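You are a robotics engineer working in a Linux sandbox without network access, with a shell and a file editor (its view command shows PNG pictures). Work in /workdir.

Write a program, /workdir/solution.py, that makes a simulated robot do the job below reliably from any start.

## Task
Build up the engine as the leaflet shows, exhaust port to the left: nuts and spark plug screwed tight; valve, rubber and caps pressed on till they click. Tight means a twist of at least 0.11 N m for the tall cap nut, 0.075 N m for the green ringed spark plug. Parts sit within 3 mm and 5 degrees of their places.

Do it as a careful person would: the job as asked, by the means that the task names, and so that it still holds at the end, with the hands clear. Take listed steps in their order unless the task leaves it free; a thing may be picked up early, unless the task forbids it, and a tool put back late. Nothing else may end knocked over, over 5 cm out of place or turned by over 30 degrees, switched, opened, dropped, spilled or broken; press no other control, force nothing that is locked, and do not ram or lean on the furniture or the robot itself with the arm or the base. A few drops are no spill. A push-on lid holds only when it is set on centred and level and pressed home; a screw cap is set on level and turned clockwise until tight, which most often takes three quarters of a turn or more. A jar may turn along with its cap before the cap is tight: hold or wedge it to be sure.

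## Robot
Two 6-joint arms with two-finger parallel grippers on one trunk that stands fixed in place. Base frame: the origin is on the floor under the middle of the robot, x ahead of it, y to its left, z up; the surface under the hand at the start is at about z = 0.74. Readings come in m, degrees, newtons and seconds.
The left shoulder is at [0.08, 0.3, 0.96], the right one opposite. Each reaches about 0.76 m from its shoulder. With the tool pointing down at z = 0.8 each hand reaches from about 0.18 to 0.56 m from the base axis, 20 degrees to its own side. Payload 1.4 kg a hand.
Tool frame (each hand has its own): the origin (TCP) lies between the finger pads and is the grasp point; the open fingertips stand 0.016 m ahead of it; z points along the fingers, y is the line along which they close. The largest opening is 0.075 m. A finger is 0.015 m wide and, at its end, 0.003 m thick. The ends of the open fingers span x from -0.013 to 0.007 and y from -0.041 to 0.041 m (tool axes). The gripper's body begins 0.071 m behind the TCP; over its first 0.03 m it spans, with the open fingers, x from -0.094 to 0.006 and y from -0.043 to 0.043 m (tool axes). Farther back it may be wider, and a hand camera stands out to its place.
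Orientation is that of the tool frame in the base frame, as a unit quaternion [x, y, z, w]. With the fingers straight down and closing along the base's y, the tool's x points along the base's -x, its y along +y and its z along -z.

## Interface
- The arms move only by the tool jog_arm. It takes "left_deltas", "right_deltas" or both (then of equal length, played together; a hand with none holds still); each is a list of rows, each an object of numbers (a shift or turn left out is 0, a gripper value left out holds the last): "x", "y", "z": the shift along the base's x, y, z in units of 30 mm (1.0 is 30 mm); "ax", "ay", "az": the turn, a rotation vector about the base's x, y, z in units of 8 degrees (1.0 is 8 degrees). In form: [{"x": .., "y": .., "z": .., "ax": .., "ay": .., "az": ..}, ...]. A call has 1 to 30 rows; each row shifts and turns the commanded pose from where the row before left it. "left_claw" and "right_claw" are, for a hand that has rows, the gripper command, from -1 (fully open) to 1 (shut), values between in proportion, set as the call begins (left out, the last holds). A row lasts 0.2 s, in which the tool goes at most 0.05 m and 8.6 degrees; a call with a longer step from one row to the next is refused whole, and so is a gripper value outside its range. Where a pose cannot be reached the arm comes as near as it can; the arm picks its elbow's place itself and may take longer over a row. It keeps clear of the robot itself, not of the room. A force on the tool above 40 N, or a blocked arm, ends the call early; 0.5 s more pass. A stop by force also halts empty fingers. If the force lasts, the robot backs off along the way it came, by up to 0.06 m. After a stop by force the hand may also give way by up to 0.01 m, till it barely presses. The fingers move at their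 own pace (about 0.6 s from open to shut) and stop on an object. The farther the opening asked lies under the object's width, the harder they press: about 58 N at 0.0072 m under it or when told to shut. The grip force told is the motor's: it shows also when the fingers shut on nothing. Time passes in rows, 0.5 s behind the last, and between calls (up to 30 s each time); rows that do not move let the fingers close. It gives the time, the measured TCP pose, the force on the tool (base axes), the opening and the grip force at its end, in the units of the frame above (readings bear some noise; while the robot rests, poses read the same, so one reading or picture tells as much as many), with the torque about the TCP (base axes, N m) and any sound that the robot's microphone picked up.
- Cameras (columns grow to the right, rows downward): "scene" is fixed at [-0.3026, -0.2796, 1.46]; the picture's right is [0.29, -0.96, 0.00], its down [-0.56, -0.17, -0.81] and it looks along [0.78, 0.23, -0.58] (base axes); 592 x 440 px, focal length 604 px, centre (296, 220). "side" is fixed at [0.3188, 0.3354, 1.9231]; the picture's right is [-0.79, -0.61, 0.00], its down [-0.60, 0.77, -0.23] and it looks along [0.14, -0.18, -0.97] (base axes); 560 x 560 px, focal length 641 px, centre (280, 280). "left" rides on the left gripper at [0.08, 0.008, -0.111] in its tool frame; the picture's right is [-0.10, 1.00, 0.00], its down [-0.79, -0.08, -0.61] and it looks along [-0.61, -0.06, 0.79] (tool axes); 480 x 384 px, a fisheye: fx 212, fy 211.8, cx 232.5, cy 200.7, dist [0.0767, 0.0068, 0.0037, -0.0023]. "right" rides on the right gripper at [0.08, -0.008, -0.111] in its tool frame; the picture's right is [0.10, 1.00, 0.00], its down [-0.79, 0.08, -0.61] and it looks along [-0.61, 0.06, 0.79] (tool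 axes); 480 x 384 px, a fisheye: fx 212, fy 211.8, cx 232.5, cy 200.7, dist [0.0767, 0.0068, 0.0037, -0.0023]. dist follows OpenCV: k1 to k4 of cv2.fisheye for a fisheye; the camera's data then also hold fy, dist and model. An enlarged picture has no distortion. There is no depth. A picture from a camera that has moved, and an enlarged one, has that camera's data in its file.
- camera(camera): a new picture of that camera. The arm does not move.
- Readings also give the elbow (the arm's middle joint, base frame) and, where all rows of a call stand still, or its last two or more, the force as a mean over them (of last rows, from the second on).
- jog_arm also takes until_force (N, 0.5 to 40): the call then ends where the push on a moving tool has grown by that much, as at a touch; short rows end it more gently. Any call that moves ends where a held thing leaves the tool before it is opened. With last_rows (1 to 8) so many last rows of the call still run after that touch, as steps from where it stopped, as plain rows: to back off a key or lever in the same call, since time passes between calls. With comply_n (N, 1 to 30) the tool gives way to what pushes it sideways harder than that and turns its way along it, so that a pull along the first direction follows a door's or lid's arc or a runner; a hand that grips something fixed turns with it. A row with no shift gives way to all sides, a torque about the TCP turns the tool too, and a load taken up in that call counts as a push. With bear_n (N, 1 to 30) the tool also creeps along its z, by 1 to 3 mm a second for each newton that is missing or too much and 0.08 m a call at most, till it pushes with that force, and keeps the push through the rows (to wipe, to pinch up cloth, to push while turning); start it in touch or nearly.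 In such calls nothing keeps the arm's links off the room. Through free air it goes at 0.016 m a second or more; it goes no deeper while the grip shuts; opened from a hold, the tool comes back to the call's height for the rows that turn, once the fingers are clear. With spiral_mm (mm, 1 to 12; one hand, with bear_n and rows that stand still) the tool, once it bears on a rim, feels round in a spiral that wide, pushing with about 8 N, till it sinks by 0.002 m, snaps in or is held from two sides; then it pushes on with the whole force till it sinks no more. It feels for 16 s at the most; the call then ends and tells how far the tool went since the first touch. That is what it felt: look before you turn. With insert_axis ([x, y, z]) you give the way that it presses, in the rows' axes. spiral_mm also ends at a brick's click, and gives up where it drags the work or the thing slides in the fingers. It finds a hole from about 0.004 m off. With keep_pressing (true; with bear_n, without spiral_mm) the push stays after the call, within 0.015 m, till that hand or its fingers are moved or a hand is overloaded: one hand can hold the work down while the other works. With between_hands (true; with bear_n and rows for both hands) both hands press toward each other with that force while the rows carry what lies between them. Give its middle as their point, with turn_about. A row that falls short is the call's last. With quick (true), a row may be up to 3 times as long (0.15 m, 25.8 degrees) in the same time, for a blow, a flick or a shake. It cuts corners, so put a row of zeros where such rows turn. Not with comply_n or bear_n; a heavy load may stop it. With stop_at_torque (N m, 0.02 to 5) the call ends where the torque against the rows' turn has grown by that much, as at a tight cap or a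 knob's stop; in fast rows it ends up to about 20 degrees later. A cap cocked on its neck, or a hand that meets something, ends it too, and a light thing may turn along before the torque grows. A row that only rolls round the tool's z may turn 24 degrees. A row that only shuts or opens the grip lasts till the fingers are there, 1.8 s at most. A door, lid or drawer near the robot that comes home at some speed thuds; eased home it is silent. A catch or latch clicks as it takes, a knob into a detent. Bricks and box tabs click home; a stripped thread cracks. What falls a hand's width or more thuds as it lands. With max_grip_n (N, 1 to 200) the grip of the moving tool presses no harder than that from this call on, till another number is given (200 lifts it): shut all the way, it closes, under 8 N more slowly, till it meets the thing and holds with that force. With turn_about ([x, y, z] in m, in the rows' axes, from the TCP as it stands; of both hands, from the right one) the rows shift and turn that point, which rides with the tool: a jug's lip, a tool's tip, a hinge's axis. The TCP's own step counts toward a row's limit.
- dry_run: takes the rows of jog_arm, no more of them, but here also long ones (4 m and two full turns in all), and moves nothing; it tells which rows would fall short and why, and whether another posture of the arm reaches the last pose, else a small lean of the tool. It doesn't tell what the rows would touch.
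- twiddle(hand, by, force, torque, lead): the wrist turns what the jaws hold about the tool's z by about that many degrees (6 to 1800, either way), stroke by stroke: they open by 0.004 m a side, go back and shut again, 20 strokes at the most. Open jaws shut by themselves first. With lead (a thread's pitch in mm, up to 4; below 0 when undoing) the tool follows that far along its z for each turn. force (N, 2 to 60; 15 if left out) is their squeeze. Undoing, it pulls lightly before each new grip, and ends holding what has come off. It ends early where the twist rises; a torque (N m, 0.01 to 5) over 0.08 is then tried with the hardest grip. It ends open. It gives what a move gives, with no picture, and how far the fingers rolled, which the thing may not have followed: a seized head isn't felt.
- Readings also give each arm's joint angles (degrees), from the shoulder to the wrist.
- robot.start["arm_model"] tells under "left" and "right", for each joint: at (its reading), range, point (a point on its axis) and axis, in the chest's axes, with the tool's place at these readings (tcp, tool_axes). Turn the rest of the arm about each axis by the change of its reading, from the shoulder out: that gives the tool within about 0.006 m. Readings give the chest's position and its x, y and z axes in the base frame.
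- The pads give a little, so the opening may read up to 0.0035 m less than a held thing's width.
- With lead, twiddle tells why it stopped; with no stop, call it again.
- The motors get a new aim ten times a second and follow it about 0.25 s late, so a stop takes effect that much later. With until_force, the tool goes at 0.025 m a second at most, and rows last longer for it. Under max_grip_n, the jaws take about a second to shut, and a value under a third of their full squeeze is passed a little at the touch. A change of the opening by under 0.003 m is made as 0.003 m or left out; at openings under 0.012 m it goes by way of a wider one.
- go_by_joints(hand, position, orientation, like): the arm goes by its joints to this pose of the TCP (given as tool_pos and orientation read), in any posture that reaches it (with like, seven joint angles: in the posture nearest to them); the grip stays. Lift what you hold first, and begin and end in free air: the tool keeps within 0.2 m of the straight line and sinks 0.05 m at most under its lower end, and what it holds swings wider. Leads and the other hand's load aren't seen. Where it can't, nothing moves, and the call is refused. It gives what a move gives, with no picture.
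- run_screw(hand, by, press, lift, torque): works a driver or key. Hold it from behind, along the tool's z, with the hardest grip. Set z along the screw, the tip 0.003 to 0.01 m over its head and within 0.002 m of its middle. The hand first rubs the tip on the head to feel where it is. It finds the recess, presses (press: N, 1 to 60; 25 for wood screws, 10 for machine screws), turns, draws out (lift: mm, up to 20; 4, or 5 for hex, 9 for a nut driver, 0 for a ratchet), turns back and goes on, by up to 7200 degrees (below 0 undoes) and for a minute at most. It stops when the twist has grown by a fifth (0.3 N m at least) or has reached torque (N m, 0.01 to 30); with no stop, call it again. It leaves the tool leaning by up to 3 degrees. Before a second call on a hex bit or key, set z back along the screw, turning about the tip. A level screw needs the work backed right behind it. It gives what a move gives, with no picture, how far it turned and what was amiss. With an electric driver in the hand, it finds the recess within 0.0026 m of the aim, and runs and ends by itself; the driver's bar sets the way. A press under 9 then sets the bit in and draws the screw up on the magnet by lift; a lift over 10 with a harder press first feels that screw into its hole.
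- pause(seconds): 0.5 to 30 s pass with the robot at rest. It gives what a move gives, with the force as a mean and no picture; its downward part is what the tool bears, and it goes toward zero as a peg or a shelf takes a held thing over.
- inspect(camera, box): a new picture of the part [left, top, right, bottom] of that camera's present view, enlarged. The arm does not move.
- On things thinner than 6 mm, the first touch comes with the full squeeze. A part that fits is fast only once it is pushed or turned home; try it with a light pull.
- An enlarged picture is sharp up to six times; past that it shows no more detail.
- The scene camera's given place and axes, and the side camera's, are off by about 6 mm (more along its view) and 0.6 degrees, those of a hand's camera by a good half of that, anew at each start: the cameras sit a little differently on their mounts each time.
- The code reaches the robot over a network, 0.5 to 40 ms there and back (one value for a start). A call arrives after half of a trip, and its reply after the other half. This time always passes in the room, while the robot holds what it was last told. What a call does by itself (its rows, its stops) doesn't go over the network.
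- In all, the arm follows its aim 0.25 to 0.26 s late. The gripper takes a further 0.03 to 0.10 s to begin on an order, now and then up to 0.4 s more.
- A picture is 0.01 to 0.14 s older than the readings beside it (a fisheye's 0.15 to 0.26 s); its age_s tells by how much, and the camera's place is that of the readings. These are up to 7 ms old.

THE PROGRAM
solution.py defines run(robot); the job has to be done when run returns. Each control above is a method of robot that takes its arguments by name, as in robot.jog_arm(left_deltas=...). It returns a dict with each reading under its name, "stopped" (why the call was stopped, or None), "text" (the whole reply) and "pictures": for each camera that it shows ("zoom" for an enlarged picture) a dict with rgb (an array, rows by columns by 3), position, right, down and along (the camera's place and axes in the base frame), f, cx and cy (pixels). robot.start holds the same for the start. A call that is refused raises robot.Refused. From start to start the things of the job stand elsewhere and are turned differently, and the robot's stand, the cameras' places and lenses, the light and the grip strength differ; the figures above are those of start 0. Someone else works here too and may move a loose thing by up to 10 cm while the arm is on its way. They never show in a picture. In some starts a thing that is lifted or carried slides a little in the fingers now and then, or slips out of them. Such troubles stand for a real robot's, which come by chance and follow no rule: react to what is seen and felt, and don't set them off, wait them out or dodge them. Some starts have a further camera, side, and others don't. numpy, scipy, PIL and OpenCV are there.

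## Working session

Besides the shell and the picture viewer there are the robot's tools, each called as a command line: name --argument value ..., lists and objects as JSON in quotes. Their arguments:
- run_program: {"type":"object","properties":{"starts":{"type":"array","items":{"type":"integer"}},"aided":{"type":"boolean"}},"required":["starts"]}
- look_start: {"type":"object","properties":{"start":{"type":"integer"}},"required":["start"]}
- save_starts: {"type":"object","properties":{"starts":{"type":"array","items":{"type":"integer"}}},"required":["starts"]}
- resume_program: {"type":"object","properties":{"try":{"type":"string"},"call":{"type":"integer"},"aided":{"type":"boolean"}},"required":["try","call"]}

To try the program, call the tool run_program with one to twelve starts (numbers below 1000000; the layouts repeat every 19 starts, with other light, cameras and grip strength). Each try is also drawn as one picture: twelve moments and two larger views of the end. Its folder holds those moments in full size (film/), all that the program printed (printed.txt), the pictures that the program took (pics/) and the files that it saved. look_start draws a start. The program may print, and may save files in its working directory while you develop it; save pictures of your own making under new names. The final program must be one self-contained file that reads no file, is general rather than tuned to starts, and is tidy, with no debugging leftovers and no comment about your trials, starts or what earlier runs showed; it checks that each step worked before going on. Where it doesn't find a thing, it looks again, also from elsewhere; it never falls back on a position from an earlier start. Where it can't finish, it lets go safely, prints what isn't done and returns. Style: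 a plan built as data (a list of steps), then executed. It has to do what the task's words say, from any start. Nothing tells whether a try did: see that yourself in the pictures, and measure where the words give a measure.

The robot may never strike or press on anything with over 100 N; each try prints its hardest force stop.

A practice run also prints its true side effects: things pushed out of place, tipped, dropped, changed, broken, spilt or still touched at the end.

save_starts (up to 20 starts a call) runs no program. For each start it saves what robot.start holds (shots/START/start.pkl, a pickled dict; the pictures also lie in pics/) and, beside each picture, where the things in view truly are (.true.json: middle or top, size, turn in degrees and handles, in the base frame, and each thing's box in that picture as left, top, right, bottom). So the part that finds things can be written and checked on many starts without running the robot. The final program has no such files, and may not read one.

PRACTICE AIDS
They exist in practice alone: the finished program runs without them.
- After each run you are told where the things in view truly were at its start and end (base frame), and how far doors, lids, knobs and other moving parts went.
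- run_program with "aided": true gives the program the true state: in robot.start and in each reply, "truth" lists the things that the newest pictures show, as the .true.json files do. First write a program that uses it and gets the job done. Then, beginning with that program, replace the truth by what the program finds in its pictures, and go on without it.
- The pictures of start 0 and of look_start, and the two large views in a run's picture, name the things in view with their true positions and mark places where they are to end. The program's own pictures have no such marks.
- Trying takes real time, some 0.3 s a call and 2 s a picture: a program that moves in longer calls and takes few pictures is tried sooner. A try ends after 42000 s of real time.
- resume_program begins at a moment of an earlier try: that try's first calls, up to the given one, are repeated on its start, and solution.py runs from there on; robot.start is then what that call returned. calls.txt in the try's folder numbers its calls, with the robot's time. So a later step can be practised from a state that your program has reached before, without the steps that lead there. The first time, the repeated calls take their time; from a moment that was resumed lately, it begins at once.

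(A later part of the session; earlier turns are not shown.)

```bash
cd /workdir; cat src/g_parts.py
```

```text
# ---------------------------------------------------------------- the parts, and how they may be held

ANY_LEAN, ALL_ROUND, STEEP = range(-96, 102, 6), range(-176, 181, 8), range(-24, 66, 6)


def pinch(centre, across, width, reach, leans, cost=0.0):
    """Holds that close along a line through a part (mm), with the fingertips reaching so far past it.

    A lean is the tool's angle from the part's axis; above zero the hand's camera is on the low side."""
    holds = []
    for lean in leans:
        R = stance(heading(across) - math.pi / 2, lean * DEG)
        position = np.array(centre) - R @ [min(2.4 - 0.8 * reach, 0), 0, 16 - reach]
        holds.append((pose(position * MM, R), width * MM, cost))
    return holds


def round_pinch(height, width, reach, cost=0.0, leans=ANY_LEAN):
    return pinch((0, 0, height), Y, width, reach, leans, cost)


def end_pinch(length, reach):
    """Holds on the two ends of a part that lies."""
    middle = Z * length / 2
    return [(about(middle * MM, rot(X * way * math.pi / 2)) @ T, width, cost)
            for T, width, cost in pinch(middle, Y, length, reach, [0], 0.3) for way in (1, -1)]


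def disc_pinch(width, depth, leans, cost):
    """Holds on the rim of a disc, with the fingers' lowest corner so deep under its lower face (mm)."""
    holds = []
    for lean in leans:
        R = stance(0.0, lean * DEG)
        corner = np.array([FINGER_EDGE * np.clip(lean / 15, -1, 1), 0, 16])
        position = -R @ corner
        position[2] = -depth - (np.array([(x, 0, 16) for x in (FINGER_EDGE, -FINGER_EDGE)]) @ R[2]).min()
        holds.append((pose(position * MM, R), width * MM, cost))
    return holds


def fin_pinch(x, end):
    """Holds on the end of one of the head's fins, which stands at this x and reaches to this y (mm)."""
    return [(shifted(turn(Z, math.pi / 2) @ T, np.array([x, overlap - end, 0]) * MM), width, cost)
            for overlap, height, cost in ((11, 13.5, 0), (7, 13.5, 0.8), (11, 17, 1))
            for T, width, _ in disc_pinch(3, -height, range(30, 66, 3), 0)]


def wall_pinch(bore, outside, top, depth, sides, leans):
    """Holds with one finger in a bore and one outside, their lowest corner so deep under the top (mm)."""
    holds = []
    blade = np.vstack([[(FINGER_EDGE, 0, -59), (FINGER_EDGE, 0, 16)], np.c_[FINGER[:, 1], 0 * FINGER[:, 1], FINGER[:, 0]]])
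    for side, way, lean in itertools.product(sides, (1, -1), leans):
        out = compass(side * DEG)
        R = stance(heading(way * out) - math.pi / 2, lean * DEG)
        along, z = blade @ R.T @ np.cross(out, Z), blade @ R[2]
        low = z.argmin()
        rim = z[low] + depth
        ends = [np.interp(rim, z[part], along[part]) for part in (slice(low, None, -1), slice(low, None))]
        inner = math.sqrt(bore ** 2 - ((ends[0] - ends[1]) / 2) ** 2)
        position = out * (inner + outside) / 2 - np.cross(out, Z) * np.mean(ends) + Z * (top - rim)
        holds.append((pose(position * MM, R), (outside - inner) * MM, abs(lean - 20) / 60))
    return holds


def gasket_pinch(bore, outside):
    """Holds on the wall of a gasket: deep ones for the rack, and shallow ones in case it lies on the bare bench."""
    shallow = wall_pinch(bore, outside, 0.75, 0, [0], range(-12, 40, 6))
    return wall_pinch(bore, outside, 0.75, 5.5, [0], STEEP) + [(T, width, 12 + cost) for T, width, cost in shallow]


def tipped(shape, tilt, spin=0.0):
    """The pose of a shape that is spun, then tipped over by so many degrees, and set down on the origin."""
    R = rot(Y * tilt * DEG) @ rot(Z * spin * DEG)
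    return pose([*-(R @ shape.middle)[:2], -(shape.corners @ R[2]).min()], R)


MARGINS = (7 * MM, 4.5 * MM, 3 * MM)


class Sort:
    """A sort of thing: its shape, how many turns about z leave it the same (0 if round), and its colours.

    It may lie in each of its rests (tilt and spin), or lean on something at one of its slants. With a lift,
    it may lie that much higher, on something that it hides. After each of its twin turns it looks much the same."""

    def __init__(self, name, shape, order, hues, count=1, rests=((0, 0),), slants=(), lift=0.0, twins=()):
        self.name, self.shape, self.order, self.hues, self.count, self.lift = name, shape, order, hues, count, lift
        self.rests = [tipped(shape, *rest) for rest in rests]
        self.twins = [about(shape.middle * Z, rot(np.array(twin) * DEG)) for twin in twins]
        self.slants = [tipped(shape, tilt, 30) for tilt in slants]

    def turned(self, rest, step):
        order = self.order if abs(rest[2, 2]) > 0.99 else 1
        return [turn(Z, yaw) @ rest for yaw in (np.arange(0, 2 * math.pi / order - 0.01, step) if order else [0.0])]


class Kind(Sort):
    """A sort of part. Its frame has z up as it sits in the engine, and the origin at its lower end.

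    Its drags are holds that serve only to slide it over the bench."""

    def __init__(self, name, shape, order, hues, holds, grip, weight=0.0, drags=(), **more):
        super().__init__(name, shape, order, hues, **more)
        self.grip, self.weight = grip, weight
        self.spins = poses_of(np.zeros(3), turns(2, np.arange(order or 24) * 2 * math.pi / (order or 24)))
        self.holds, self.widths, self.costs = (np.array(column) for column in zip(*holds, *drags))
        self.drags = np.arange(len(self.holds)) >= len(holds)
        balls = hand_balls(self.widths.min() + 2 * MARGINS[-1])
        ways = np.array([rot(X * a) @ (x, 0, z) for a in (-0.5, -0.1, 0.1, 0.5) for x, z in polygon(1.0, 72)])
        self.extremes = balls[np.unique((ways @ balls[:, :3].T + balls[:, 3]).argmax(1))]


GREY, YELLOW, WOOD = ["grey"], ["yellow", "wood"], ["wood"]
SLANTS = (66, 78, 102, 114, 126)
QUARTERS, FLIP = [90 * Z, 180 * Z, 270 * Z], [180 * X]

BLOCK = Sort("block", block_shape(), 1, WOOD, twins=QUARTERS)
BOARD = Sort("board", board_shape(), 1, WOOD, twins=[180 * Z])
RACK = Sort("rack", rack_shape(), 2, WOOD)
LEAFLET = Sort("leaflet", leaflet_shape(), 1, GREY)

OIL_CAP = Kind("oil cap", oil_cap_shape(), 0, YELLOW,
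               round_pinch(17, 26, 5, 0, ALL_ROUND) + round_pinch(14.5, 26, 3, 0.8, ALL_ROUND) + end_pinch(24.2, 3), 40,
               rests=[(0, 0), (180, 0), (90, 0)], slants=(60,), twins=FLIP)
VALVE = Kind("valve", valve_shape(), 2, GREY,
             pinch((0, 0, 30.5), Y, 48, 4, ANY_LEAN) + pinch((0, 0, 30.5), X, 44, 4, ANY_LEAN, 0.3)
             + [hold for a in range(0, 180, 15) for hold in pinch((0, 0, 41), compass(a * DEG), 26, 3, STEEP, 0.5)],
             40, rests=[(0, 0), (52.4, 0), (72.9, 90), (180, 0)], twins=[90 * Z])
RUBBER = Kind("rubber", rubber_shape(), 0, GREY, round_pinch(21, 36.7, 7) + round_pinch(15, 36.7, 3, 0.5, ALL_ROUND), 30,
              rests=[(0, 0), (180, 0), (90, 0)], twins=FLIP)
DOWEL = Kind("dowel", dowel_shape(), 0, GREY, round_pinch(10.5, 10, 4.5) + round_pinch(10, 10, 2, 0.6, ALL_ROUND)
             + end_pinch(16, 2), 40,
             count=2, rests=[(0, 0), (90, 0)])
BASE_GASKET = Kind("base gasket", gasket_shape(86, 26.6, 5.4, "green"), 4, ["green"],
                   gasket_pinch(26.6, 43), 20, lift=0.014)
BARREL = Kind("barrel", barrel_shape(True), 1, GREY, wall_pinch(21.2, 47, 74, 13, [0, 90, 180, 270], STEEP), 200, 6.3,
              twins=QUARTERS)
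HEAD_GASKET = Kind("head gasket", gasket_shape(80, 22, 4, "copper"), 4, ["copper"],
                   gasket_pinch(22, 40), 20, lift=0.014)
HEAD = Kind("head", head_shape(), 2, GREY, pinch((0, 0, 27), X, 33.2, 9, STEEP), 200, 3.0, twins=[90 * Z],
            drags=fin_pinch(0, 46) + fin_pinch(43, 40) + fin_pinch(-43, 40))
WASHER = Kind("washer", washer_shape(), 0, YELLOW, disc_pinch(16, 3.5, STEEP, 0) + disc_pinch(16, 1.5, STEEP, 0.4)
              + disc_pinch(16, -0.4, STEEP, 1.2), 40, count=4)
NUT = Kind("nut", nut_shape(), 0, GREY, round_pinch(19, 15, 3) + round_pinch(13, 15, 2.5, 0.5, ALL_ROUND)
           + round_pinch(6, 15, 2.5, 0.8, ALL_ROUND) + end_pinch(26, 2), 40,
           count=4, rests=[(0, 0), (90, 30)], slants=SLANTS, twins=FLIP)
PLUG = Kind("plug", plug_shape(), 0, GREY, round_pinch(46, 12, 4) + round_pinch(56, 12, 3, 0.6, ALL_ROUND)
            + round_pinch(24.5, 23, 3, 0.6, ALL_ROUND), 200,
            rests=[(90, 30), (98, 30)], slants=(0, 20, 40, *SLANTS))
PLUG_CAP = Kind("plug cap", plug_cap_shape(), 0, ["scarlet", "red"], round_pinch(27, 21, 5) + round_pinch(18, 21, 3, 0.5, ALL_ROUND)
                + end_pinch(46, 3), 40,
                rests=[(0, 0), (90, 0)], slants=SLANTS, twins=FLIP)

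BARE_BARREL, PORT = barrel_shape(False), port_shape(Shape(1.5))

# How a part is screwed: the fingers take it so high and reach so far past its axis (mm), open so wide and grip so
# hard; it sinks by its pitch at each turn, and it is tight when they feel this much more twist than before.
Thread = collections.namedtuple("Thread", "height reach opening grip pitch twist")
THREADS = {NUT: Thread(22, 3.5, 0.024, 22, 1.05 * MM, 0.11), PLUG: Thread(48, 4, 0.024, 30, 1.05 * MM, 0.09)}
STRIDE = 7.5 * DEG
PRESS_OPENINGS = {VALVE: 0.019, RUBBER: 0.028}
STRADDLE = 0.016
ATTEMPTS = 8


class Part(Body):
    fuzz = 0.8

    def __init__(self, kind, T):
        super().__init__(kind.name, kind.shape, T)
        self.kind, self.fitted, self.shunned = kind, False, 0.0

    def place(self, T):
        self.T = T.copy() if self.parent is None else inv(self.parent.world()) @ T

    def over(self, T):
        """A pose for it, but spun as it is now if it is round."""
        return T if self.kind.order else pose(T[:3, 3], swing(self.world()[:3, 2], T[:3, 2]) @ self.world()[:3, :3])

    def spun_to(self, T):
        """Its pose in its parent's frame, but spun like another such pose if it is round."""
        return self.T if self.kind.order else pose(self.T[:3, 3], swing(T[:3, 2], self.T[:3, 2]) @ T[:3, :3])

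    def spun(self, motions):
        """These motions, and for a six-sided part also those that spin it."""
        T = self.world()
        spins = (0, 15, 30, 45) if self.kind in (NUT, PLUG) else (0,)
        return [motion @ about(T[:3, 3], rot(T[:3, 2] * a * DEG)) for motion in motions for a in spins]

    def hand_over(self, parent):
        self.T = self.world() if parent is None else inv(parent.world()) @ self.world()
        self.parent = parent


# ---------------------------------------------------------------- planning a move

HOVER = 0.035
REGRASP_COST = 2.5


def exit_way(T):
    """The most upward way in the plane of the fingers."""
    return unit(Z - T[..., 2:3, 1] * T[..., :3, 1])


def strain(q, room):
    """How awkward these postures are."""
    cost = 2 * np.exp(-np.maximum(room, 0) / (8 * DEG)) + 0.1 * (q[:, 5] / 1.5) ** 2 + 0.15 * (q[:, 4] - math.pi / 2) ** 2
    return np.where(room > 2 * DEG, cost, np.inf)


def skews_by(yaws, rolls):
    return np.array([about(0.012 * Z, rot(np.array([a, 0, b]) * DEG)) for a in yaws for b in rolls])


STRAIGHT, ASKEW = skews_by([0], [0]), skews_by(range(-45, 46, 15), range(-30, 31, 15))


class Station:
    """The ways in which one arm can hold a part at one pose, and what each costs.

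    With skews, the fingers may close askew, so that the part has to turn to them. If the arm has the part
    already, that hold is the only one."""

    def __init__(self, arm, part, T, rise=HOVER, taking=True, extra=None, skews=STRAIGHT, dragging=False):
        self.arm, self.part, self.kind, self.T, self.taking = arm, part, part.kind, T, taking
        kind = part.kind
        holds, self.widths, self.leeway = kind.holds, kind.widths, 0.0
        costs = np.where(kind.drags == dragging, kind.costs + part.shunned, np.inf)
        if arm.load is part:
            holds, self.widths, costs, self.leeway = inv(part.T)[None], [arm.opening + MM], np.zeros(1), 1.0 * MM
        self.poses = (T @ kind.spins[:, None] @ holds[:, None, None] @ skews).reshape(len(holds), -1, 4, 4)
        self.skews = np.tile(skews, (len(kind.spins), 1, 1))
        self.askew = np.linalg.norm(rotvec(self.skews[:, :3, :3]), axis=1)
        self.rise = rise * exit_way(self.poses)
        self.costs, self.openings = np.full(self.poses.shape[:2], np.inf), np.zeros(self.poses.shape[:2])
        low = (self.poses[..., 2, :3] @ kind.extremes[:, :3].T - kind.extremes[:, 3]).min(-1)
        low += self.poses[..., 2, 3] - TABLE + self.leeway
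        able = (low > 0) & (np.abs(self.poses[..., 2, 1]) < 0.66) & (costs[:, None] < np.inf)
        poses = self.poses[able]
        q, room = arm.linkage.readings(poses)
        room = np.minimum(room, arm.linkage.readings(poses_of(poses[:, :3, 3] + self.rise[able], poses[:, :3, :3]))[1])
        self.costs[able] = (strain(q, room) + np.exp(-low[able] / (1.5 * MM)) + 6 * poses[:, 2, 1] ** 2
                            + (0 if extra is None else extra(arm, poses)))
        self.costs += costs[:, None] / 2 + self.askew / (12 * DEG)

    def screen(self):
        """Rule out at once the holds in which the hand is plainly inside something."""
        for hold, width in enumerate(self.widths):
            able = np.flatnonzero(np.isfinite(self.costs[hold]))
            balls = hand_balls(width + 2 * MARGINS[-1])
            balls = carried(self.poses[hold, able], np.vstack([balls[:-len(PALM_BALLS):5], balls[-len(PALM_BALLS):]]))
            self.costs[hold, able[self.arm.room.touching(balls, [self.part])]] = np.inf
        return self

    def check(self, hold, spin):
        """Add what the things round about cost."""
        T, best, askew = self.poses[hold, spin], np.inf, self.askew[spin] > 0
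        path = self.arm.linkage.readings(np.array([shifted(T, k * self.rise[hold, spin]) for k in (0, 0.3, 1)]))[0]
        shut = min(self.arm.room.clearance(carried(T, hand_balls(self.widths[hold])), [self.part], table=False),
                   self.arm.apart(path, FOLDED) - 0.005)
        for margin in (11 * MM,) * int(askew) + MARGINS if self.taking else MARGINS[-1:]:
            opening = min(self.widths[hold] + 2 * margin, MOST_OPEN)
            balls = carried(T, hand_balls(opening))
            least = min(shut, self.arm.clearance(path, opening, [] if askew else [self.part], table=False)) + self.leeway
            if least > 0 and (balls[:, 2] - balls[:, 3]).min() + self.leeway > TABLE:
                cost = 2 * math.exp(-least / (2.5 * MM)) + self.taking * max(MARGINS[0] - margin, 0) * 120
                if cost < best:
                    best, self.openings[hold, spin] = cost, opening
            if least > 6 * MM or least < -9 * MM:
                break
        if best < np.inf:
            best += (1.5 if self.taking else 3) * self.hidden(T, self.rise[hold, spin])
        self.costs[hold, spin] += best
        self.openings[hold, spin] = max(self.openings[hold, spin], MM)

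    def hidden(self, T, rise):
        """The share of the part that other things hide from the hand's camera, shortly before the hand is at a pose."""
        room, eye = self.arm.room, apply(T, self.arm.mount[:3, 3])
        ring = apply(self.T, self.kind.shape.middle) + level(polygon(0.5 * self.kind.shape.radius, 5), 0)
        covers = [body for body in room.bodies if body is not self.part] + [room.trunk]
        gate = max(norm(rise) - 0.022, 0) * unit(rise)
        sights = [(eye + rise, ring), (eye + 0.4 * rise, ring)] if self.taking else [(eye + gate, ring + gate)]
        return np.mean([~unhidden(*sight, covers) for sight in sights])

    def confirm(self, hold):
        """Check the best spin for a hold against the things round about. Tells whether it already was."""
        spin = int(self.costs[hold].argmin())
        known = self.openings[hold, spin] > 0
        if not known:
            self.check(hold, spin)
        return known

    def cheapest(self):
        """The best of the holds; None if there is none."""
        while self.costs.min() < np.inf:
            hold = int(self.costs.min(1).argmin())
            if self.confirm(hold):
                return hold
        return None

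    def best(self):
        """How the part that the arm has is best spun here; None if it cannot be brought here."""
        return None if self.cheapest() is None else self.kind.spins[self.costs.argmin()]


def awkwardness(arms, part, T):
    """What the best hold on a part would cost, if it lay at a pose."""
    stations = [Station(arm, part, T).screen() for arm in arms]
    return min([station.costs.min() for station in stations if station.cheapest() is not None], default=np.inf)


def fingertips(point):
    """Poses of the hand in which the lowest edge of the fingertips is at a point."""
    yaw, lean = (a.ravel() * DEG for a in np.meshgrid(range(0, 360, 15), range(0, 60, 6)))
    R = stance(yaw, lean)
    edge = np.c_[FINGER_EDGE * np.minimum(lean / (15 * DEG), 1), 0 * lean, 16 + 0 * lean] * MM
    return poses_of(point - (R @ edge[..., None])[..., 0], R)


def steepness(poses):
    return 2 * (1 + poses[:, 2, 2])


def best_touch(arms, poses, costs, opening, skip, rise=HOVER, shift=np.zeros(3)):
    """The arm and the pose, out of these, that are the best for touching something and then going on by a shift."""
    options = []
    for arm in arms:
        ways = [rise * exit_way(poses), 0.5 * rise * exit_way(poses), 0, shift / 2, shift]
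        q, room = arm.linkage.readings(np.array([poses_of(poses[:, :3, 3] + way, poses[:, :3, :3]) for way in ways]))
        cost = costs + strain(q[2], room.min(0))
        options += [(cost[k], arm, poses[k], q[:, k]) for k in np.flatnonzero(cost < np.inf)]
    best = np.inf, None, None
    for cost, arm, T, path in sorted(options, key=lambda option: option[0]):
        if cost > best[0]:
            break
        least = arm.clearance(path, opening, skip)
        if least > 0.3 * MM and cost + 2 * math.exp(-least / (2.5 * MM)) < best[0]:
            best = cost + 2 * math.exp(-least / (2.5 * MM)), arm, T
    return best[1:]


class Move:
    """One arm's way to take a part at one station and to put it down at another."""

    def __init__(self, source, target, hold):
        self.arm, self.final, self.hold, self.width = source.arm, not target.taking, hold, source.widths[hold]
        first, second = (int(station.costs[hold].argmin()) for station in (source, target))
        self.grasp, self.skew = inv(source.T) @ source.poses[hold, first], source.skews[first]
        self.opening, self.drag = source.openings[hold, first], source.kind.drags[hold]
        self.goal = target.poses[hold, second] @ inv(self.grasp @ inv(self.skew))


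def on_bench(room, point):
    local = apply(inv(room.engine.T), point)[:2]
    return point[0] > 0.21 and np.all((local > np.add(BENCH[0], 0.025)) & (local < np.subtract(BENCH[1], 0.025)))


def free_spots(room, arms, part):
    """Places where a part may be put down: some for each arm, and some for both. Gaskets go on their rack."""
    racks = [body for body in room.bodies if part.kind.lift and getattr(body, "kind", None) is RACK]
    others = [body for body in room.bodies if body is not part and body not in racks]
    spots = [apply(rack.T, (x, 0, part.kind.lift)) for rack in racks for x in np.linspace(-0.075, 0.075, 7)]
    spots = [(spot, min(body.shape.gap(apply(inv(body.world()), spot[None]), np.zeros(1)) for body in others) - 0.05) for spot in spots]
    if any(free > 0 for _, free in spots):
        return [(spot, free) for spot, free in spots if free > 0]
    grid = np.array(list(itertools.product(*(np.arange(a + 0.04, b - 0.04, 0.012) for a, b in zip(*BENCH)))))
    points = apply(room.engine.T, level(grid, 0))
    free = np.min([points @ wall[:3] + wall[3] for wall in room.walls] + [grid[:, 1] - BENCH[0][1] - 0.01], axis=0)
    for body in room.bodies:
        if body is not part:
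            hull = ConvexHull(apply(body.world(), body.shape.corners)[:, :2]).equations
            free = np.minimum(free, (points[:, :2] @ hull[:, :2].T + hull[:, 2]).max(1))
    free -= part.shape.radius * 0.8
    reaches = [np.linalg.norm((points - arm.linkage.foot)[:, :2], axis=1) for arm in arms]
    unfit, spots = (free < 0.006) | (points[:, 0] < 0.2 + part.shape.radius), []
    for reach in [np.max(reaches, 0), *reaches] * 5:
        worth = np.where(unfit | (reach > 0.66), -np.inf, np.minimum(free, 0.04) / 0.04 - ((reach - 0.42) / 0.17) ** 2)
        if worth.max() > -np.inf:
            spots.append((points[worth.argmax()], free[worth.argmax()]))
            unfit |= np.linalg.norm(points - spots[-1][0], axis=1) < 0.045
    return spots


def stopovers(room, arms, part):
    """Poses in which a part may be left between two holds, each with its cost. One that stands on its head
    may be let go so far tipped over that it falls on its side."""
    rests = part.kind.rests + [tipped(part.shape, 108)] * int(part.T[2, 2] < -0.9)
    for spot, free in free_spots(room, arms, part):
        for rest in rests:
            for T in part.kind.turned(rest, 30 * DEG):
                yield shifted(T, spot), REGRASP_COST + 2 * math.exp(-free / 0.015)


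def way_down(arm):
    """The pose in which an arm best sets its load on the bench, however it holds it."""
    part, balls, options = arm.load, hand_balls(arm.opening + 2 * MARGINS[-1]), []
    ups = np.vstack([(rest @ part.kind.spins)[:, 2, :3] for rest in part.kind.rests])
    for spot, free in free_spots(arm.room, [arm], part)[:6]:
        yaw, pitch, roll = (a.ravel() * DEG for a in np.meshgrid(range(-90, 91, 30), range(-30, 91, 8), range(-180, 180, 15)))
        T = poses_of(np.zeros(3), stance(heading(spot - arm.linkage.foot) + yaw, pitch, roll))
        load = T @ part.T
        lowest = (load[:, 2, :3] @ part.shape.corners.T).min(1) + load[:, 2, 3]
        fall = np.maximum(lowest - (T[:, 2, :3] @ balls[:, :3].T - balls[:, 3]).min(1), 0)
        T[:, :3, 3] = spot - (load @ np.r_[part.shape.middle, 1])[:, :3] * [1, 1, 0] + np.outer(fall - lowest, Z)
        tilt = np.arccos(np.minimum(load[:, 2, :3] @ ups.T, 1).max(1))
        cost = strain(*arm.linkage.readings(T)) + tilt / (8 * DEG) + fall / (3 * MM) + 2 * math.exp(-free / 0.015)
        options += [(cost[k], T[k]) for k in np.argsort(cost)[:60] if cost[k] < np.inf]
    for _, T in sorted(options, key=lambda option: option[0]):
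        path, room = arm.linkage.readings(np.array([T, shifted(T, HOVER * Z)]))
        if room.min() > 2 * DEG and arm.clearance(path, arm.opening + 0.012, [part], table=False) > 2 * MM:
            return T @ part.T
    raise Trouble(f"there is no room to put the {part.name} down")


def cheapest_way(stations, tolls, goals, most):
    """The cheapest chain of moves from the first station of an arm to its goal, and its cost."""
    costs = np.array([[station.costs.min(1) for station in row] for row in stations])
    while True:
        rested, layers, ends = np.r_[0, np.full(len(tolls) - 1, np.inf)], [], []
        for _ in range(most):
            taken = rested[:, None] + costs
            put = (taken.min(1)[:, None] + costs).transpose(1, 0, 2).reshape(len(tolls), -1)
            ends.append(taken.min(1) + [goal.costs.min(1) for goal in goals])
            layers.append((taken.argmin(1), put.argmin(1)))
            rested = put.min(1) + tolls
        if np.min(ends) == np.inf:
            return [], np.inf
        last, side, hold = np.unravel_index(np.argmin(ends), np.shape(ends))
        target, chain, sure = goals[side], [], True
        for layer in range(last, -1, -1):
            node = layers[layer][0][side, hold]
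            chain.insert(0, (stations[side][node], target, hold))
            sure &= stations[side][node].confirm(hold) & target.confirm(hold)
            costs[side, node, hold] = stations[side][node].costs[hold].min()
            if target in stations[side]:
                costs[side, stations[side].index(target), hold] = target.costs[hold].min()
            if layer:
                side, hold = divmod(layers[layer - 1][1][node], costs.shape[2])
                target = stations[side][node]
        if sure:
            return [Move(*link) for link in chain], float(np.min(ends))


def plan_moves(arms, part, goals):
    """The moves that bring a part to a goal: at once if that is easy, else by putting it down on the way."""
    stations = [[Station(arm, part, part.T).screen()] for arm in arms]
    moves, cost = cheapest_way(stations, [np.inf], goals, 1)
    if cost > REGRASP_COST + 1.5:
        stops = list(stopovers(arms[0].room, arms, part))
        tolls = [np.inf] + [toll for _, toll in stops]
        for arm, row in zip(arms, stations):
            row += [Station(arm, part, T) for T, _ in stops]
        moves, cost = cheapest_way(stations, tolls, goals, 4)
        if cost > 2 * REGRASP_COST + 3 and not part.kind.lift:
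            for arm, row in zip(arms, stations):
                row[0] = Station(arm, part, part.T, skews=ASKEW).screen()
            moves, cost = cheapest_way(stations, tolls, goals, 4)
    return moves, cost


def plan_drag(arm, part):
    """The move by which an arm takes hold of a part to slide it, or None."""
    station = Station(arm, part, part.T, skews=skews_by(range(-42, 43, 7), range(-49, 50, 7)), dragging=True).screen()
    hold = station.cheapest()
    return None if hold is None else Move(station, station, hold)


def plan_rake(arms, part):
    """The arm and the pose with which the fingertips rest on a part, and the shift that takes it into the open."""
    room, skin, options = arms[0].room, carried(part.T, part.shape.skin), []
    top = np.r_[part.centre()[:2], skin[:, 2].max()]
    least = min(room.clearance(skin + [0, 0, MM, 0], [part], table=False), MM) - MM
    for length, way in itertools.product((0.02, 0.035, 0.05), level(polygon(1.0, 16), 0)):
        passed = skin + np.outer(np.linspace(0.2, 1, 5), np.r_[length * way, 0])[:, None] + [0, 0, MM, 0]
        T = room.dropped(part.shape, shifted(part.T, length * way))
        if room.clearance(passed, [part], table=False) > least and on_bench(room, T[:3, 3]):
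            free = room.clearance(passed[-1], [part], table=False)
            options.append((min(awkwardness(arms, part, T), 9) + 3 * math.exp(-free / 0.01) + 20 * length, length * way))
    poses = fingertips(top)
    for _, shift in sorted(options, key=lambda option: option[0]):
        arm, T = best_touch(arms, poses, steepness(poses), 0.0, [part], shift=shift)
        if arm is not None:
            return arm, T, shift
    raise Trouble(f"no hand can get at the {part.name}")


def way_nearer(arm, part):
    """The motions that slide a part, which the hand has hold of, to an easy reach with its y towards the shoulder."""
    centre, shares, options = part.centre(), np.linspace(0, 1, 7)[1:], []
    rim = np.c_[level(np.vstack([polygon(0.05, 12), [0, 0]]), -0.002), np.full(13, 0.013)]
    for length, way in itertools.product(np.arange(0.03, 0.26, 0.02), level(polygon(1.0, 36), 0)):
        out = centre + length * way - arm.linkage.foot
        balls = rim + np.c_[centre + length * np.outer(np.linspace(0.2, 1, 9), way), np.zeros(9)][:, None]
        free = arm.room.clearance(balls, [part], table=False) if norm(out[:2]) < 0.72 else -1
        for twist in np.arange(-90, 91, 10) * DEG if free > 0 else ():
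            askew = wrap(heading(part.T[:3, 1]) + twist - heading(out), math.pi)
            cost = ((norm(out[:2]) - 0.52) / 0.07) ** 2 + (askew / 0.5) ** 2 + twist ** 2 + 4 * length
            options.append((cost + 3 * math.exp(-free / 0.012), length * way, twist))
    for _, shift, twist in sorted(options, key=lambda option: option[0]):
        motions = np.array([shifted(about(centre, rot(Z * twist * share)), shift * share) for share in shares])
        path, room = arm.postures(motions @ arm.hand.T)
        if room[0] > 0 and room[1:].min() > 4 * DEG and arm.clearance(path[1:], 0.02, [part], table=False) > 2 * MM:
            return motions
    raise Trouble(f"there is no room to slide the {part.name}")


def plan_aside(arms, part):
    """The move that takes a part to a free spot, or None."""
    stations = [[Station(arm, part, part.T).screen()] for arm in arms]
    ways = [(toll, *cheapest_way(stations, [np.inf], [Station(arm, part, T) for arm in arms], 1))
            for T, toll in stopovers(arms[0].room, arms, part) if norm(T[:3, 3] - part.T[:3, 3]) > 0.06]
    moves = min(ways, key=lambda way: way[0] + way[2], default=(0, [], 0))[1]
    return moves[0] if moves else None
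```

```bash
cd /workdir; cat src/gr_finder.py src/gs_survey.py
```

```text
# ---------------------------------------------------------------- telling things by their colour and outline

# Redness, yellowness and brightness, each less that of the bench.
HUES = [("bench", 0, 0, -0.15), ("grey", -0.2, -0.15, 0), ("grey", -0.05, 0, -1.5), ("wood", 0.03, 0.21, 0.1),
        ("wood", -0.02, 0.09, 0.65), ("yellow", 0.03, 0.5, 0), ("copper", 0.29, 0.33, 0), ("copper", 0.15, 0.15, 0.7),
        ("green", -0.6, 0.1, 0), ("red", 0.35, -0.08, -0.1), ("scarlet", 0.85, 0.1, -0.1)]
HUE_SCALE = np.array([9, 9, 1.3], np.float32)


def fill(canvas, pixels):
    outline = cv2.convexHull(np.round(np.clip(pixels, -2e4, 2e4) * 8).astype(np.int32))
    cv2.fillConvexPoly(canvas, outline, 1, shift=3)


def bench_tint(views, cells):
    """The commonest colour that these views show at points of the bench."""
    samples = []
    for view in views:
        shown = cells[view.inside(view.project(cells))]
        columns, rows = view.project(shown[unhidden(view.eye(), shown, view.covers)]).astype(int).T
        samples.append(tint(view.soft[rows, columns]))
    samples = np.vstack(samples)
    samples = samples[thinned(len(samples), 1500)]
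    alike = np.linalg.norm(samples[:, None, :2] - samples[:, :2], axis=2) < 0.06
    warm = samples[:, :2].sum(1) > np.quantile(samples[:, :2].sum(1), 0.1) + 0.15
    return np.median(samples[alike[np.argmax(alike.sum(1) * (0.3 + warm))]], axis=0)


def hue_shares(rgb, bench):
    """For each named colour: how surely, out of 255, each pixel has it."""
    colour, named = tint(rgb) - np.float32(bench), collections.defaultdict(float)
    apart = np.array([np.sum(((colour - np.float32(hue[1:])) * HUE_SCALE) ** 2, -1) for hue in HUES])
    shares = np.exp(apart.min(0) - apart)
    for hue, share in zip(HUES, shares / shares.sum(0)):
        named[hue[0]] += share
    return {name: np.uint8(255 * share + 0.5) for name, share in named.items()}


class Chart:
    """A view at half size, sorted by colour, with masks for what is accounted for."""

    def __init__(self, view, room):
        self.view = view
        self.shares = hue_shares(cv2.resize(view.soft, None, fx=0.5, fy=0.5, interpolation=cv2.INTER_AREA), view.arm.bench)
        self.masks = collections.defaultdict(self.blank)
        self.paint(self.masks["bench"], apply(room.engine.T, level(list(itertools.product(*zip(*BENCH))), 0)))
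        for *centre, radius in view.limbs:
            self.paint(self.masks["blind"], centre + radius * 1.3 * np.vstack([np.eye(3), -np.eye(3)]))
        for body in view.covers + [room.trunk] + room.bodies:
            self.add(body)

    def blank(self):
        return np.zeros(self.shares["bench"].shape, np.uint8)

    def pixels(self, points):
        return (self.view.project(points) - 0.5) / 2

    def paint(self, canvas, points):
        """Fill the outline of the convex solid with these corners, as far as it is ahead of the camera."""
        camera = self.view.frame.world()
        depth = (points - camera[:3, 3]) @ camera[:3, 2] - 0.01
        near, far = points[depth <= 0], points[depth > 0]
        share = depth[depth > 0, None] / (depth[depth > 0, None] - depth[depth <= 0])
        if len(far):
            cuts = far[:, None] + share[..., None] * (near - far[:, None])
            fill(canvas, self.pixels(np.vstack([far, cuts.reshape(-1, 3)])))

    def add(self, body):
        T = body.world()
        for corners, colour in zip(body.shape.hulls, body.shape.colours):
            self.paint(self.masks[colour if colour in ("wood", "red") else "blind"], apply(T, corners))

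    def evidence(self, hues):
        """Up to 0.5 where a thing of these colours shows, down to -0.5 where it does not."""
        wide, narrow = ({name: change(self.masks[name], np.ones((5, 5), np.uint8)) for name in ("wood", "red", "blind")}
                        for change in (cv2.dilate, cv2.erode))
        share = sum(self.shares[hue] / 255 * (1 - wide.get(hue, 0)) for hue in hues)
        if hues is GREY:
            share = share + self.shares["bench"] / 510 * (narrow["wood"] | narrow["red"])
        return np.where(wide["blind"] | (1 - self.masks["bench"]), -0.04, share - 0.5).astype(np.float32)

    def shows(self, points):
        """The share of the points that are in plain sight."""
        inside = self.view.inside(self.view.project(points))
        columns, rows = np.round(self.pixels(points[inside])).astype(int).T
        return np.sum(self.masks["blind"][rows, columns] == 0) / len(points)


class Finder:
    """Finds things in a set of views, and adds them to the room."""

    def __init__(self, room, views):
        self.room, self.charts = room, [Chart(view, room) for view in views]
        self.hands = list(dict.fromkeys(view.frame.parent for view in views))

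    def add(self, body):
        self.room.bodies.append(body)
        for chart in self.charts:
            chart.add(body)

    def best_charts(self, point, radius, most=3):
        """The charts, one for each place of the camera, that show a ball best."""
        ring, worths = point + level(np.vstack([polygon(0.75 * radius, 8), [0, 0]]), 0), {}
        for chart in self.charts:
            share, view = chart.shows(ring), chart.view
            worth = share ** 3 / max(view.pixel_size(point), radius / 100) * unit(view.eye() - point)[2]
            if share > 0.3 and worth > worths.get(view.frame.parent, (0,))[0]:
                worths[view.frame.parent] = worth, chart
        ranked = sorted(worths.values(), key=lambda item: -item[0])
        return [chart for worth, chart in ranked[:most] if worth > 0.2 * ranked[0][0]]

    def spots(self, sort, most):
        """Where there are patches of a sort's colour that could be a thing of that sort."""
        size, found = np.sort(sort.shape.high - sort.shape.low), []
        for chart in self.charts:
            patches = cv2.morphologyEx((chart.found > 0.1).astype(np.uint8), cv2.MORPH_OPEN, np.ones((2, 2), np.uint8))
            _, _, stats, middles = cv2.connectedComponentsWithStats(patches)
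            for area, pixel in zip(stats[1:, 4], middles[1:] * 2 + 0.5):
                point = chart.view.on_level(pixel, TABLE + size[0] / 2)
                point = chart.view.on_level(pixel, self.room.floor(point[None])[0] + size[0] * 0.7)
                share = area * (2 * chart.view.pixel_size(point)) ** 2 / (size[1] * size[2])
                if 0.08 < share < 4 and area > 8:
                    found.append((min(share, 0.5, 1 / share) / chart.view.pixel_size(point) ** 0.3, point))
        spots, points, worth = [], np.array([point for _, point in found]), np.array([worth for worth, _ in found])
        while len(spots) < most and worth.any():
            near = np.linalg.norm(points[:, None] - points, axis=2) < 0.004 + 0.4 * sort.shape.radius
            group = near[np.argmax(near @ worth * (worth > 0))] * worth
            spots.append(group @ points / group.sum())
            worth[group > 0] = 0
        return spots

    def weigh(self, charts, shape, poses, slack):
        """Shift each pose to where the shape's upper faces best cover its colour. Gives the areas and poses."""
        centre = np.mean([apply(T, shape.middle) for T in poses], 0)
        centre[2] = min(centre[2], TABLE + 0.045)
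        cell = max(shape.radius / 16, 0.7 * MM)
        half, reach, patches, results = 26, math.ceil(slack / cell), [], []
        steps = np.arange(-half - reach, half + reach + 1) * cell
        grid = centre + np.stack(np.broadcast_arrays(steps, steps[:, None], 0.0), -1)
        for chart in charts:
            patch = cv2.remap(chart.found, chart.pixels(grid).astype(np.float32), None, cv2.INTER_LINEAR, borderValue=-0.04)
            patches.append(patch * np.float32(unit(chart.view.eye() - centre)[2] * cell ** 2 / len(charts)))
        ends = np.cumsum([len(hull) for hull in shape.hulls])[:-1]
        for T in poses:
            corners, total = apply(T, shape.corners), 0
            upper = np.split(shape.distance(shape.corners + T[2, :3] * MM) > 0.3 * MM, ends)
            for chart, patch in zip(charts, patches):
                eye = chart.view.eye()
                flat = eye + (corners - eye) * (centre[2] - eye[2]) / np.minimum(corners[:, 2:] - eye[2], -0.02)
                whole, tops = np.zeros((2, 2 * half + 1, 2 * half + 1), np.uint8)
                for pixels, top in zip(np.split((flat - centre)[:, :2] / cell + half, ends), upper):
                    fill(whole, pixels)
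                    if top.any():
                        fill(tops, pixels[top])
                total = total + cv2.matchTemplate(patch, np.float32(0.25 * whole + 0.75 * tops), cv2.TM_CCORR)
            area, shift = best_shift(total, cell)
            results.append((area, shifted(T, [*shift, 0])))
        return sorted(results, key=lambda result: -result[0])

    def candidates(self, charts, sort, spot):
        """The likeliest poses near a spot, each with the area that it accounts for and whether it lies flat."""
        shape, step = sort.shape, (5 if sort.shape.radius > 0.05 else 10) * DEG

        def placed(rests, point, sink=0.0):
            poses = [shifted(T, point * [1, 1, 0]) for rest in rests for T in sort.turned(rest, step)]
            return [shifted(self.room.dropped(shape, T), (sort.lift - sink) * Z) for T in poses]

        def best(poses, slack):
            first = self.weigh(charts, shape, poses, slack)
            other = [item for item in first if angle(first[0][1][:3, 0] + 2 * first[0][1][:3, 2],
                                                     item[1][:3, 0] + 2 * item[1][:3, 2]) > 50 * DEG]
            return first[:1] + other[:1]

        found = []
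        for rest in sort.rests:
            middle = spot
            for slack in (0.008 + 0.6 * shape.radius, 0.3 * shape.radius)[:1 + (shape.radius > 0.1)]:
                middle = apply(best(placed([rest], middle), slack)[0][1], shape.middle)
            for sink in {0.0, sort.lift}:
                found += [(area, T, True) for area, T in best(placed([rest], middle, sink), 0.2 * shape.radius)]
        middle = apply(max(found, key=lambda item: item[0])[1], shape.middle)
        floors = self.room.floor(middle + level(polygon(shape.radius, 12), 0))
        if sort.slants and floors.max() > TABLE:
            found += [(area, T, False) for area, T in best(placed(sort.slants, middle), 0.3 * shape.radius)]
        if floors.max() > TABLE + 0.02:
            steep = [T for T in sort.rests + sort.slants if T[2, 2] > 0.7]
            for sink in (0.012, 0.027):
                found += [(area, T, False) for area, T in best(placed(steep, spot, sink), 0.6 * shape.radius)]
        return found

    def refine(self, charts, body, flat):
        """Fit a body's edges. Gives the share of them that were found, and their number."""
        views = [chart.view for chart in charts]
        hands, pairs = [view.frame.parent for view in views], [(view, body) for view in views]
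        before, covers = [hand.T for hand in hands], self.room.bodies
        slack, tilt = 0.003 + 0.04 * body.shape.radius, (0.7 if flat else 8) * DEG
        body.doubt((slack, slack, 0.0003 if flat else 0.004), (tilt, tilt, 6 * DEG), np.eye(3))
        free = [body] + [hand.doubt(0.6 * MM, 1e-4) for hand in hands]
        fit(pairs, free, covers, slack, 200)
        results = np.array(fit(pairs, free, covers, MM, 200))
        for hand, T in zip(hands, before):
            hand.T = T
        return results[:, 0] @ results[:, 1] / max(results[:, 1].sum(), 1), results[:, 1].mean()

    def clashes(self, body, others):
        inside = apply(body.T, (body.shape.skin[:, :3] + body.shape.middle) / 2)
        return any(np.mean(other.shape.distance(apply(inv(other.world()), inside)) < 0) > 0.05 for other in others)

    def judge(self, sort, spot, hint=None):
        """The best thing of a sort near a spot or at a hinted pose, or None."""
        charts, shape = self.best_charts(spot, sort.shape.radius), sort.shape
        if not charts:
            return None
        full = 0.35 * np.prod(np.sort(shape.high - shape.low)[1:])

        def tried(T, flat):
            body = Part(sort, T)
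            match, count = self.refine(charts, body, flat)
            area = self.weigh(charts, shape, [body.T], 1e-6)[0][0] / full
            body.flat, body.merit = flat, 0.5 + (match - 0.5) * min(count / 50, 1) + 0.2 * np.clip(area, 0, 1.5) + 0.03 * flat
            body.support = (match - 0.4) * count ** 0.5 + 3 * area + 0.3 * flat
            trace('  cand', sort.name, apply(inv(self.room.engine.T), body.centre()) * 1000, angle(body.T[:3, 2], Z) / DEG, flat, area, match, count, body.merit, body.support)
            return body

        found = self.candidates(charts, sort, spot) if hint is None else [(1.0, hint, True)]
        most = max(area for area, _, _ in found)
        bodies = [tried(T, flat) for area, T, flat in found if area > 0.25 * most > 0]
        solid = [body for body in self.room.bodies if body.name != "block"]
        bodies = [body for body in bodies if body.merit > 0.74 and not self.clashes(body, solid)]
        if bodies:
            best = max(bodies, key=lambda body: body.merit)
            twins = [best.T @ twin for twin in sort.twins]
            twins = [T for T in twins if not best.flat or any(abs(T[2, 2] - rest[2, 2]) < 0.1 for rest in sort.rests)]
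            return max([best] + [tried(T, best.flat) for T in twins], key=lambda body: body.support)
        return None

    def find(self, wanted, hints=(), spots=None):
        """Look for things of sorts that share their colours; the list names a sort once for each thing.

        Hints are pairs of a sort and a pose at which it is likely to be. With spots, it looks only there."""
        wanted, found = list(wanted), []
        for chart in self.charts:
            chart.found = chart.evidence(wanted[0].hues)
        results = [self.judge(sort, apply(T, sort.shape.middle), T) for sort, T in hints if sort in wanted]
        results += [self.judge(sort, spot) for sort in dict.fromkeys(wanted)
                    for spot in spots or self.spots(sort, 2 + 2 * len(wanted))]
        for body in sorted(filter(None, results), key=lambda body: -body.merit):
            if not self.clashes(body, found):
                trace(' found', body.name, apply(inv(self.room.engine.T), body.centre()) * 1000, angle(body.T[:3, 2], Z) / DEG, body.merit, body.kind in wanted)
            if body.kind in wanted and not self.clashes(body, found):
                wanted.remove(body.kind)
                found.append(body)
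                self.add(body)
        return found

    def align(self, bodies):
        """Make the places of the camera agree with each other on the big things."""
        engine = self.room.engine
        pairs = [(chart.view, body) for body in [engine] + bodies
                 for chart in self.best_charts(body.centre(), 0.7 * body.shape.radius, len(self.hands))]
        free = [hand.doubt(1.5 * MM, 0.25 * DEG) for hand in self.hands]
        for body in bodies:
            body.T = pose((*body.T[:2, 3], TABLE), rot(Z * heading(body.T[:3, 0])))
            free.append(body.doubt((0.003, 0.003, 1e-5), (1e-5, 1e-5, 0.02)))
        fit(pairs, free, self.room.bodies, 4 * MM, 250)


# ---------------------------------------------------------------- finding the things on the bench

FIXTURES = [BLOCK, BOARD, RACK, LEAFLET]
BIG_THINGS = [[BLOCK, BOARD], [BASE_GASKET], [HEAD_GASKET], [RACK], [BARREL, HEAD], [LEAFLET]]
SMALL_THINGS = [[OIL_CAP, WASHER], [PLUG_CAP], [VALVE, RUBBER, PLUG], [NUT, DOWEL]]


class Survey(Eyes):
    """Looking over the bench."""

    def __init__(self, robot):
        super().__init__(robot)
        self.eyes = []

    def things(self, *sorts):
        return [body for body in self.room.bodies if getattr(body, "kind", None) in sorts]

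    def loose(self, kind):
        return [part for part in self.things(kind) if not part.fitted]

    def nearest_arm(self, point):
        return min(self.arms, key=lambda arm: norm(arm.linkage.foot - point))

    def bench_cells(self):
        grid = np.array(list(itertools.product(np.arange(-0.54, 0.53, 0.025), np.arange(-0.25, 0.33, 0.025))))
        cells = apply(self.engine.T, level(grid, 0.01))
        return cells[(cells[:, 0] > 0.18) & (self.engine.shape.distance(level(grid, 0.014)) > 0.003)]

    def scan(self, cells, times, far=(0.33, 0.45)):
        """Pictures that show each of these points from so many sides. The camera shuns the places of earlier scans."""
        wanted, tries, sides, earlier = np.full(len(cells), times), np.zeros(len(cells)), [], self.eyes
        apart = np.linalg.norm(cells[:, None] - cells, axis=2)

        def want(eyes):
            return sum(6 * np.exp(-np.sum((eyes - eye) ** 2, 1) / 0.12 ** 2) for eye in earlier)

        for _ in range(6 * times):
            worth = wanted * (tries < times)
            if worth.sum() < max(len(cells) / 30, 1):
                return
            chosen = np.argmax((apart < 0.2) @ worth * (worth > 0))
            target = cells[chosen]
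            tries[apart[chosen] < 0.09] += 1
            arm = self.nearest_arm(target)
            arm.other.park()
            covers = self.covers(arm) + [self.room.trunk]
            if not arm.face(target, far, (45, 90), want, lambda eye: unhidden(eye, target[None], covers)[0]):
                continue
            views = [arm.picture(target, 0.3)]
            earlier.append(views[0].eye())
            way = earlier[-1] - cells
            local = apply(inv(views[0].frame.world()), cells)
            todo = (wanted > 0) & (np.linalg.norm(way, axis=1) < 0.55) & (unit(way)[:, 2] > 0.6)
            todo &= np.all(np.abs(local[:, :2]) < local[:, 2:] * [1.3, 1.0], axis=1)
            for side in sides:
                todo &= np.sum(side * unit(way), 1) < math.cos(15 * DEG)
            todo[todo] = unhidden(earlier[-1], cells[todo], covers + views[0].covers)
            todo &= past_balls(earlier[-1], cells, views[0].limbs)
            sides.append(np.zeros_like(cells))
            while todo.any() and len(views) < 9:
                gain = (apart < 0.1) @ (todo * 1.0) * todo
                if gain.max() < 6 and len(views) > 1:
                    break
                views.append(arm.picture(cells[todo & (apart[gain.argmax()] < 0.1)].mean(0), 0.11))
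                shown = todo & views[-1].inside(views[-1].project(cells), 25)
                wanted[shown] -= 1
                sides[-1][shown] = unit(way[shown])
                todo[shown], todo[gain.argmax()] = False, False
            yield from views

    def close_views(self, part, count):
        """A wide and a close picture of a part from each of so many sides; one of them shows an end of it."""
        point, radius, axis, ways = part.centre(), part.shape.radius, part.world()[:3, 2], []
        ring = point + level(np.vstack([polygon(0.7 * radius, 6), [0, 0]]), 0)

        def want(eyes):
            way = unit(eyes - point)
            return sum((5 * np.exp(-np.sum((way - old) ** 2, 1) / 0.35 ** 2) for old in ways), 3 * np.maximum(0.6 - abs(way @ axis), 0))

        for _ in range(count):
            for share, arm in itertools.product((0.8, 0.4), sorted(self.arms, key=lambda one: norm(one.linkage.foot - point))):
                covers = [body for body in self.room.bodies if body.shape.distance(apply(inv(body.world()), point[None]))[0] > 0
                          and body is not part] + [self.room.trunk]
                arm.other.park()
                if arm.face(point, (0.17 + radius, 0.3 + radius), (40, 90), want, lambda eye: unhidden(eye, ring, covers).mean() > share):
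                    yield from (arm.picture(point, 0.2), arm.picture(point, radius + 0.025))
                    ways.append(unit(apply(arm.hand.T, arm.mount[:3, 3]) - point))
                    break

    def hints(self):
        """Where things are likely to be, going by those that have been found."""
        hints = []
        for board in self.things(BOARD):
            hints += [(WASHER, board.T @ pose((x * MM, y * MM, 0.015))) for x, y in WASHER_RIBS]
            hints += [(NUT, board.T @ pose((x * MM, y * MM, 0.008))) for x, y in PEGS[:4]]
        for gasket in self.loose(BASE_GASKET) + self.loose(HEAD_GASKET):
            hints += [(RACK, pose((*gasket.T[:2, 3], TABLE), rot(Z * (heading(gasket.T[:3, 0]) + k * math.pi / 2))) @ pose(0.06 * X))
                      for k in range(4)]
        return hints

    def finder(self, views):
        for arm in self.arms:
            if arm.bench is None and any(view.arm is arm for view in views):
                arm.bench = bench_tint([view for view in views if view.arm is arm], self.bench_cells())
        return Finder(self.room, views)

    def survey(self, cells, far=(0.33, 0.45)):
        """Look over these points of the bench for all the things that are not yet known."""
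        views = list(self.scan(cells, 2, far))
        self.room.bodies = [body for body in self.room.bodies if body.name != "unknown"]
        finder = self.finder(views)
        for groups in (BIG_THINGS, SMALL_THINGS):
            for group in groups:
                wanted = [sort for sort in group for _ in range(sort.count - len(self.things(sort)))]
                if wanted:
                    finder.find(wanted, self.hints())
            if groups is BIG_THINGS:
                finder.align(self.things(*FIXTURES))

    def find_port(self, barrel, views):
        """Turn the barrel by quarter turns, till its exhaust port is where the pictures show it."""
        evidence, quarters = np.zeros(4), [turn(Z, k * math.pi / 2) for k in range(4)]
        for view in views:
            bare = Body("barrel", BARE_BARREL, barrel.T)
            covers = [bare] + [body for body in self.room.bodies if body is not barrel]
            fit([(view, bare)], [bare.doubt(2 * MM, 0.5 * DEG)], covers, reach=4 * MM)
            for k, quarter in enumerate(quarters):
                port = Body("port", PORT, bare.T @ quarter)
                match, edges = fit([(view, port)], [port.doubt(0.2 * MM, 0.1 * DEG)], covers, MM)[0]
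                evidence[k] += (match - 0.55) * edges
            trace('port', evidence)
            if evidence.max() > max(np.sort(evidence)[-2], 0) + 25:
                break
        barrel.T = barrel.T @ quarters[evidence.argmax()]

    def look_at(self, part):
        """Find a loose part anew from close by, however it lies. Gives None if it is not there."""
        further = self.close_views(part, 5)
        views = list(itertools.islice(further, 4))
        if not views:
            return part
        self.room.bodies.remove(part)
        finder = self.finder(views)
        finder.align([body for body in self.things(*FIXTURES) if norm(body.centre() - part.centre()) < 0.25])
        found = finder.find([part.kind], [(part.kind, part.T)], [part.centre()])
        if found and found[0].merit < 0.8:
            self.room.bodies.remove(found.pop())
        if found and part.kind is BARREL:
            self.find_port(found[0], itertools.islice(itertools.chain(views, further), 1, None, 2))
        for view in views[1::2]: show(view, found, 'look at')
        trace('look at', part.name, [(gap(part.T, new.T) * np.repeat([1000, 1 / DEG], 3), round(float(new.merit), 2)) for new in found])
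        return found[0] if found else None

    def search(self, kind, last):
        """Look for a part round the place where it was last known to be, and then all over the bench."""
        cells = self.bench_cells()
        nearby = [] if last is None else [(cells[np.linalg.norm((cells - last)[:, :2], axis=1) < 0.15], (0.26, 0.38))]
        for area, far in nearby + [(cells, (0.33, 0.45)), (cells, (0.26, 0.36))]:
            self.survey(area, far)
            for part in self.loose(kind):
                part = self.look_at(part)
                if part is not None:
                    return part
        raise Trouble(f"no {kind.name} is to be found")
```

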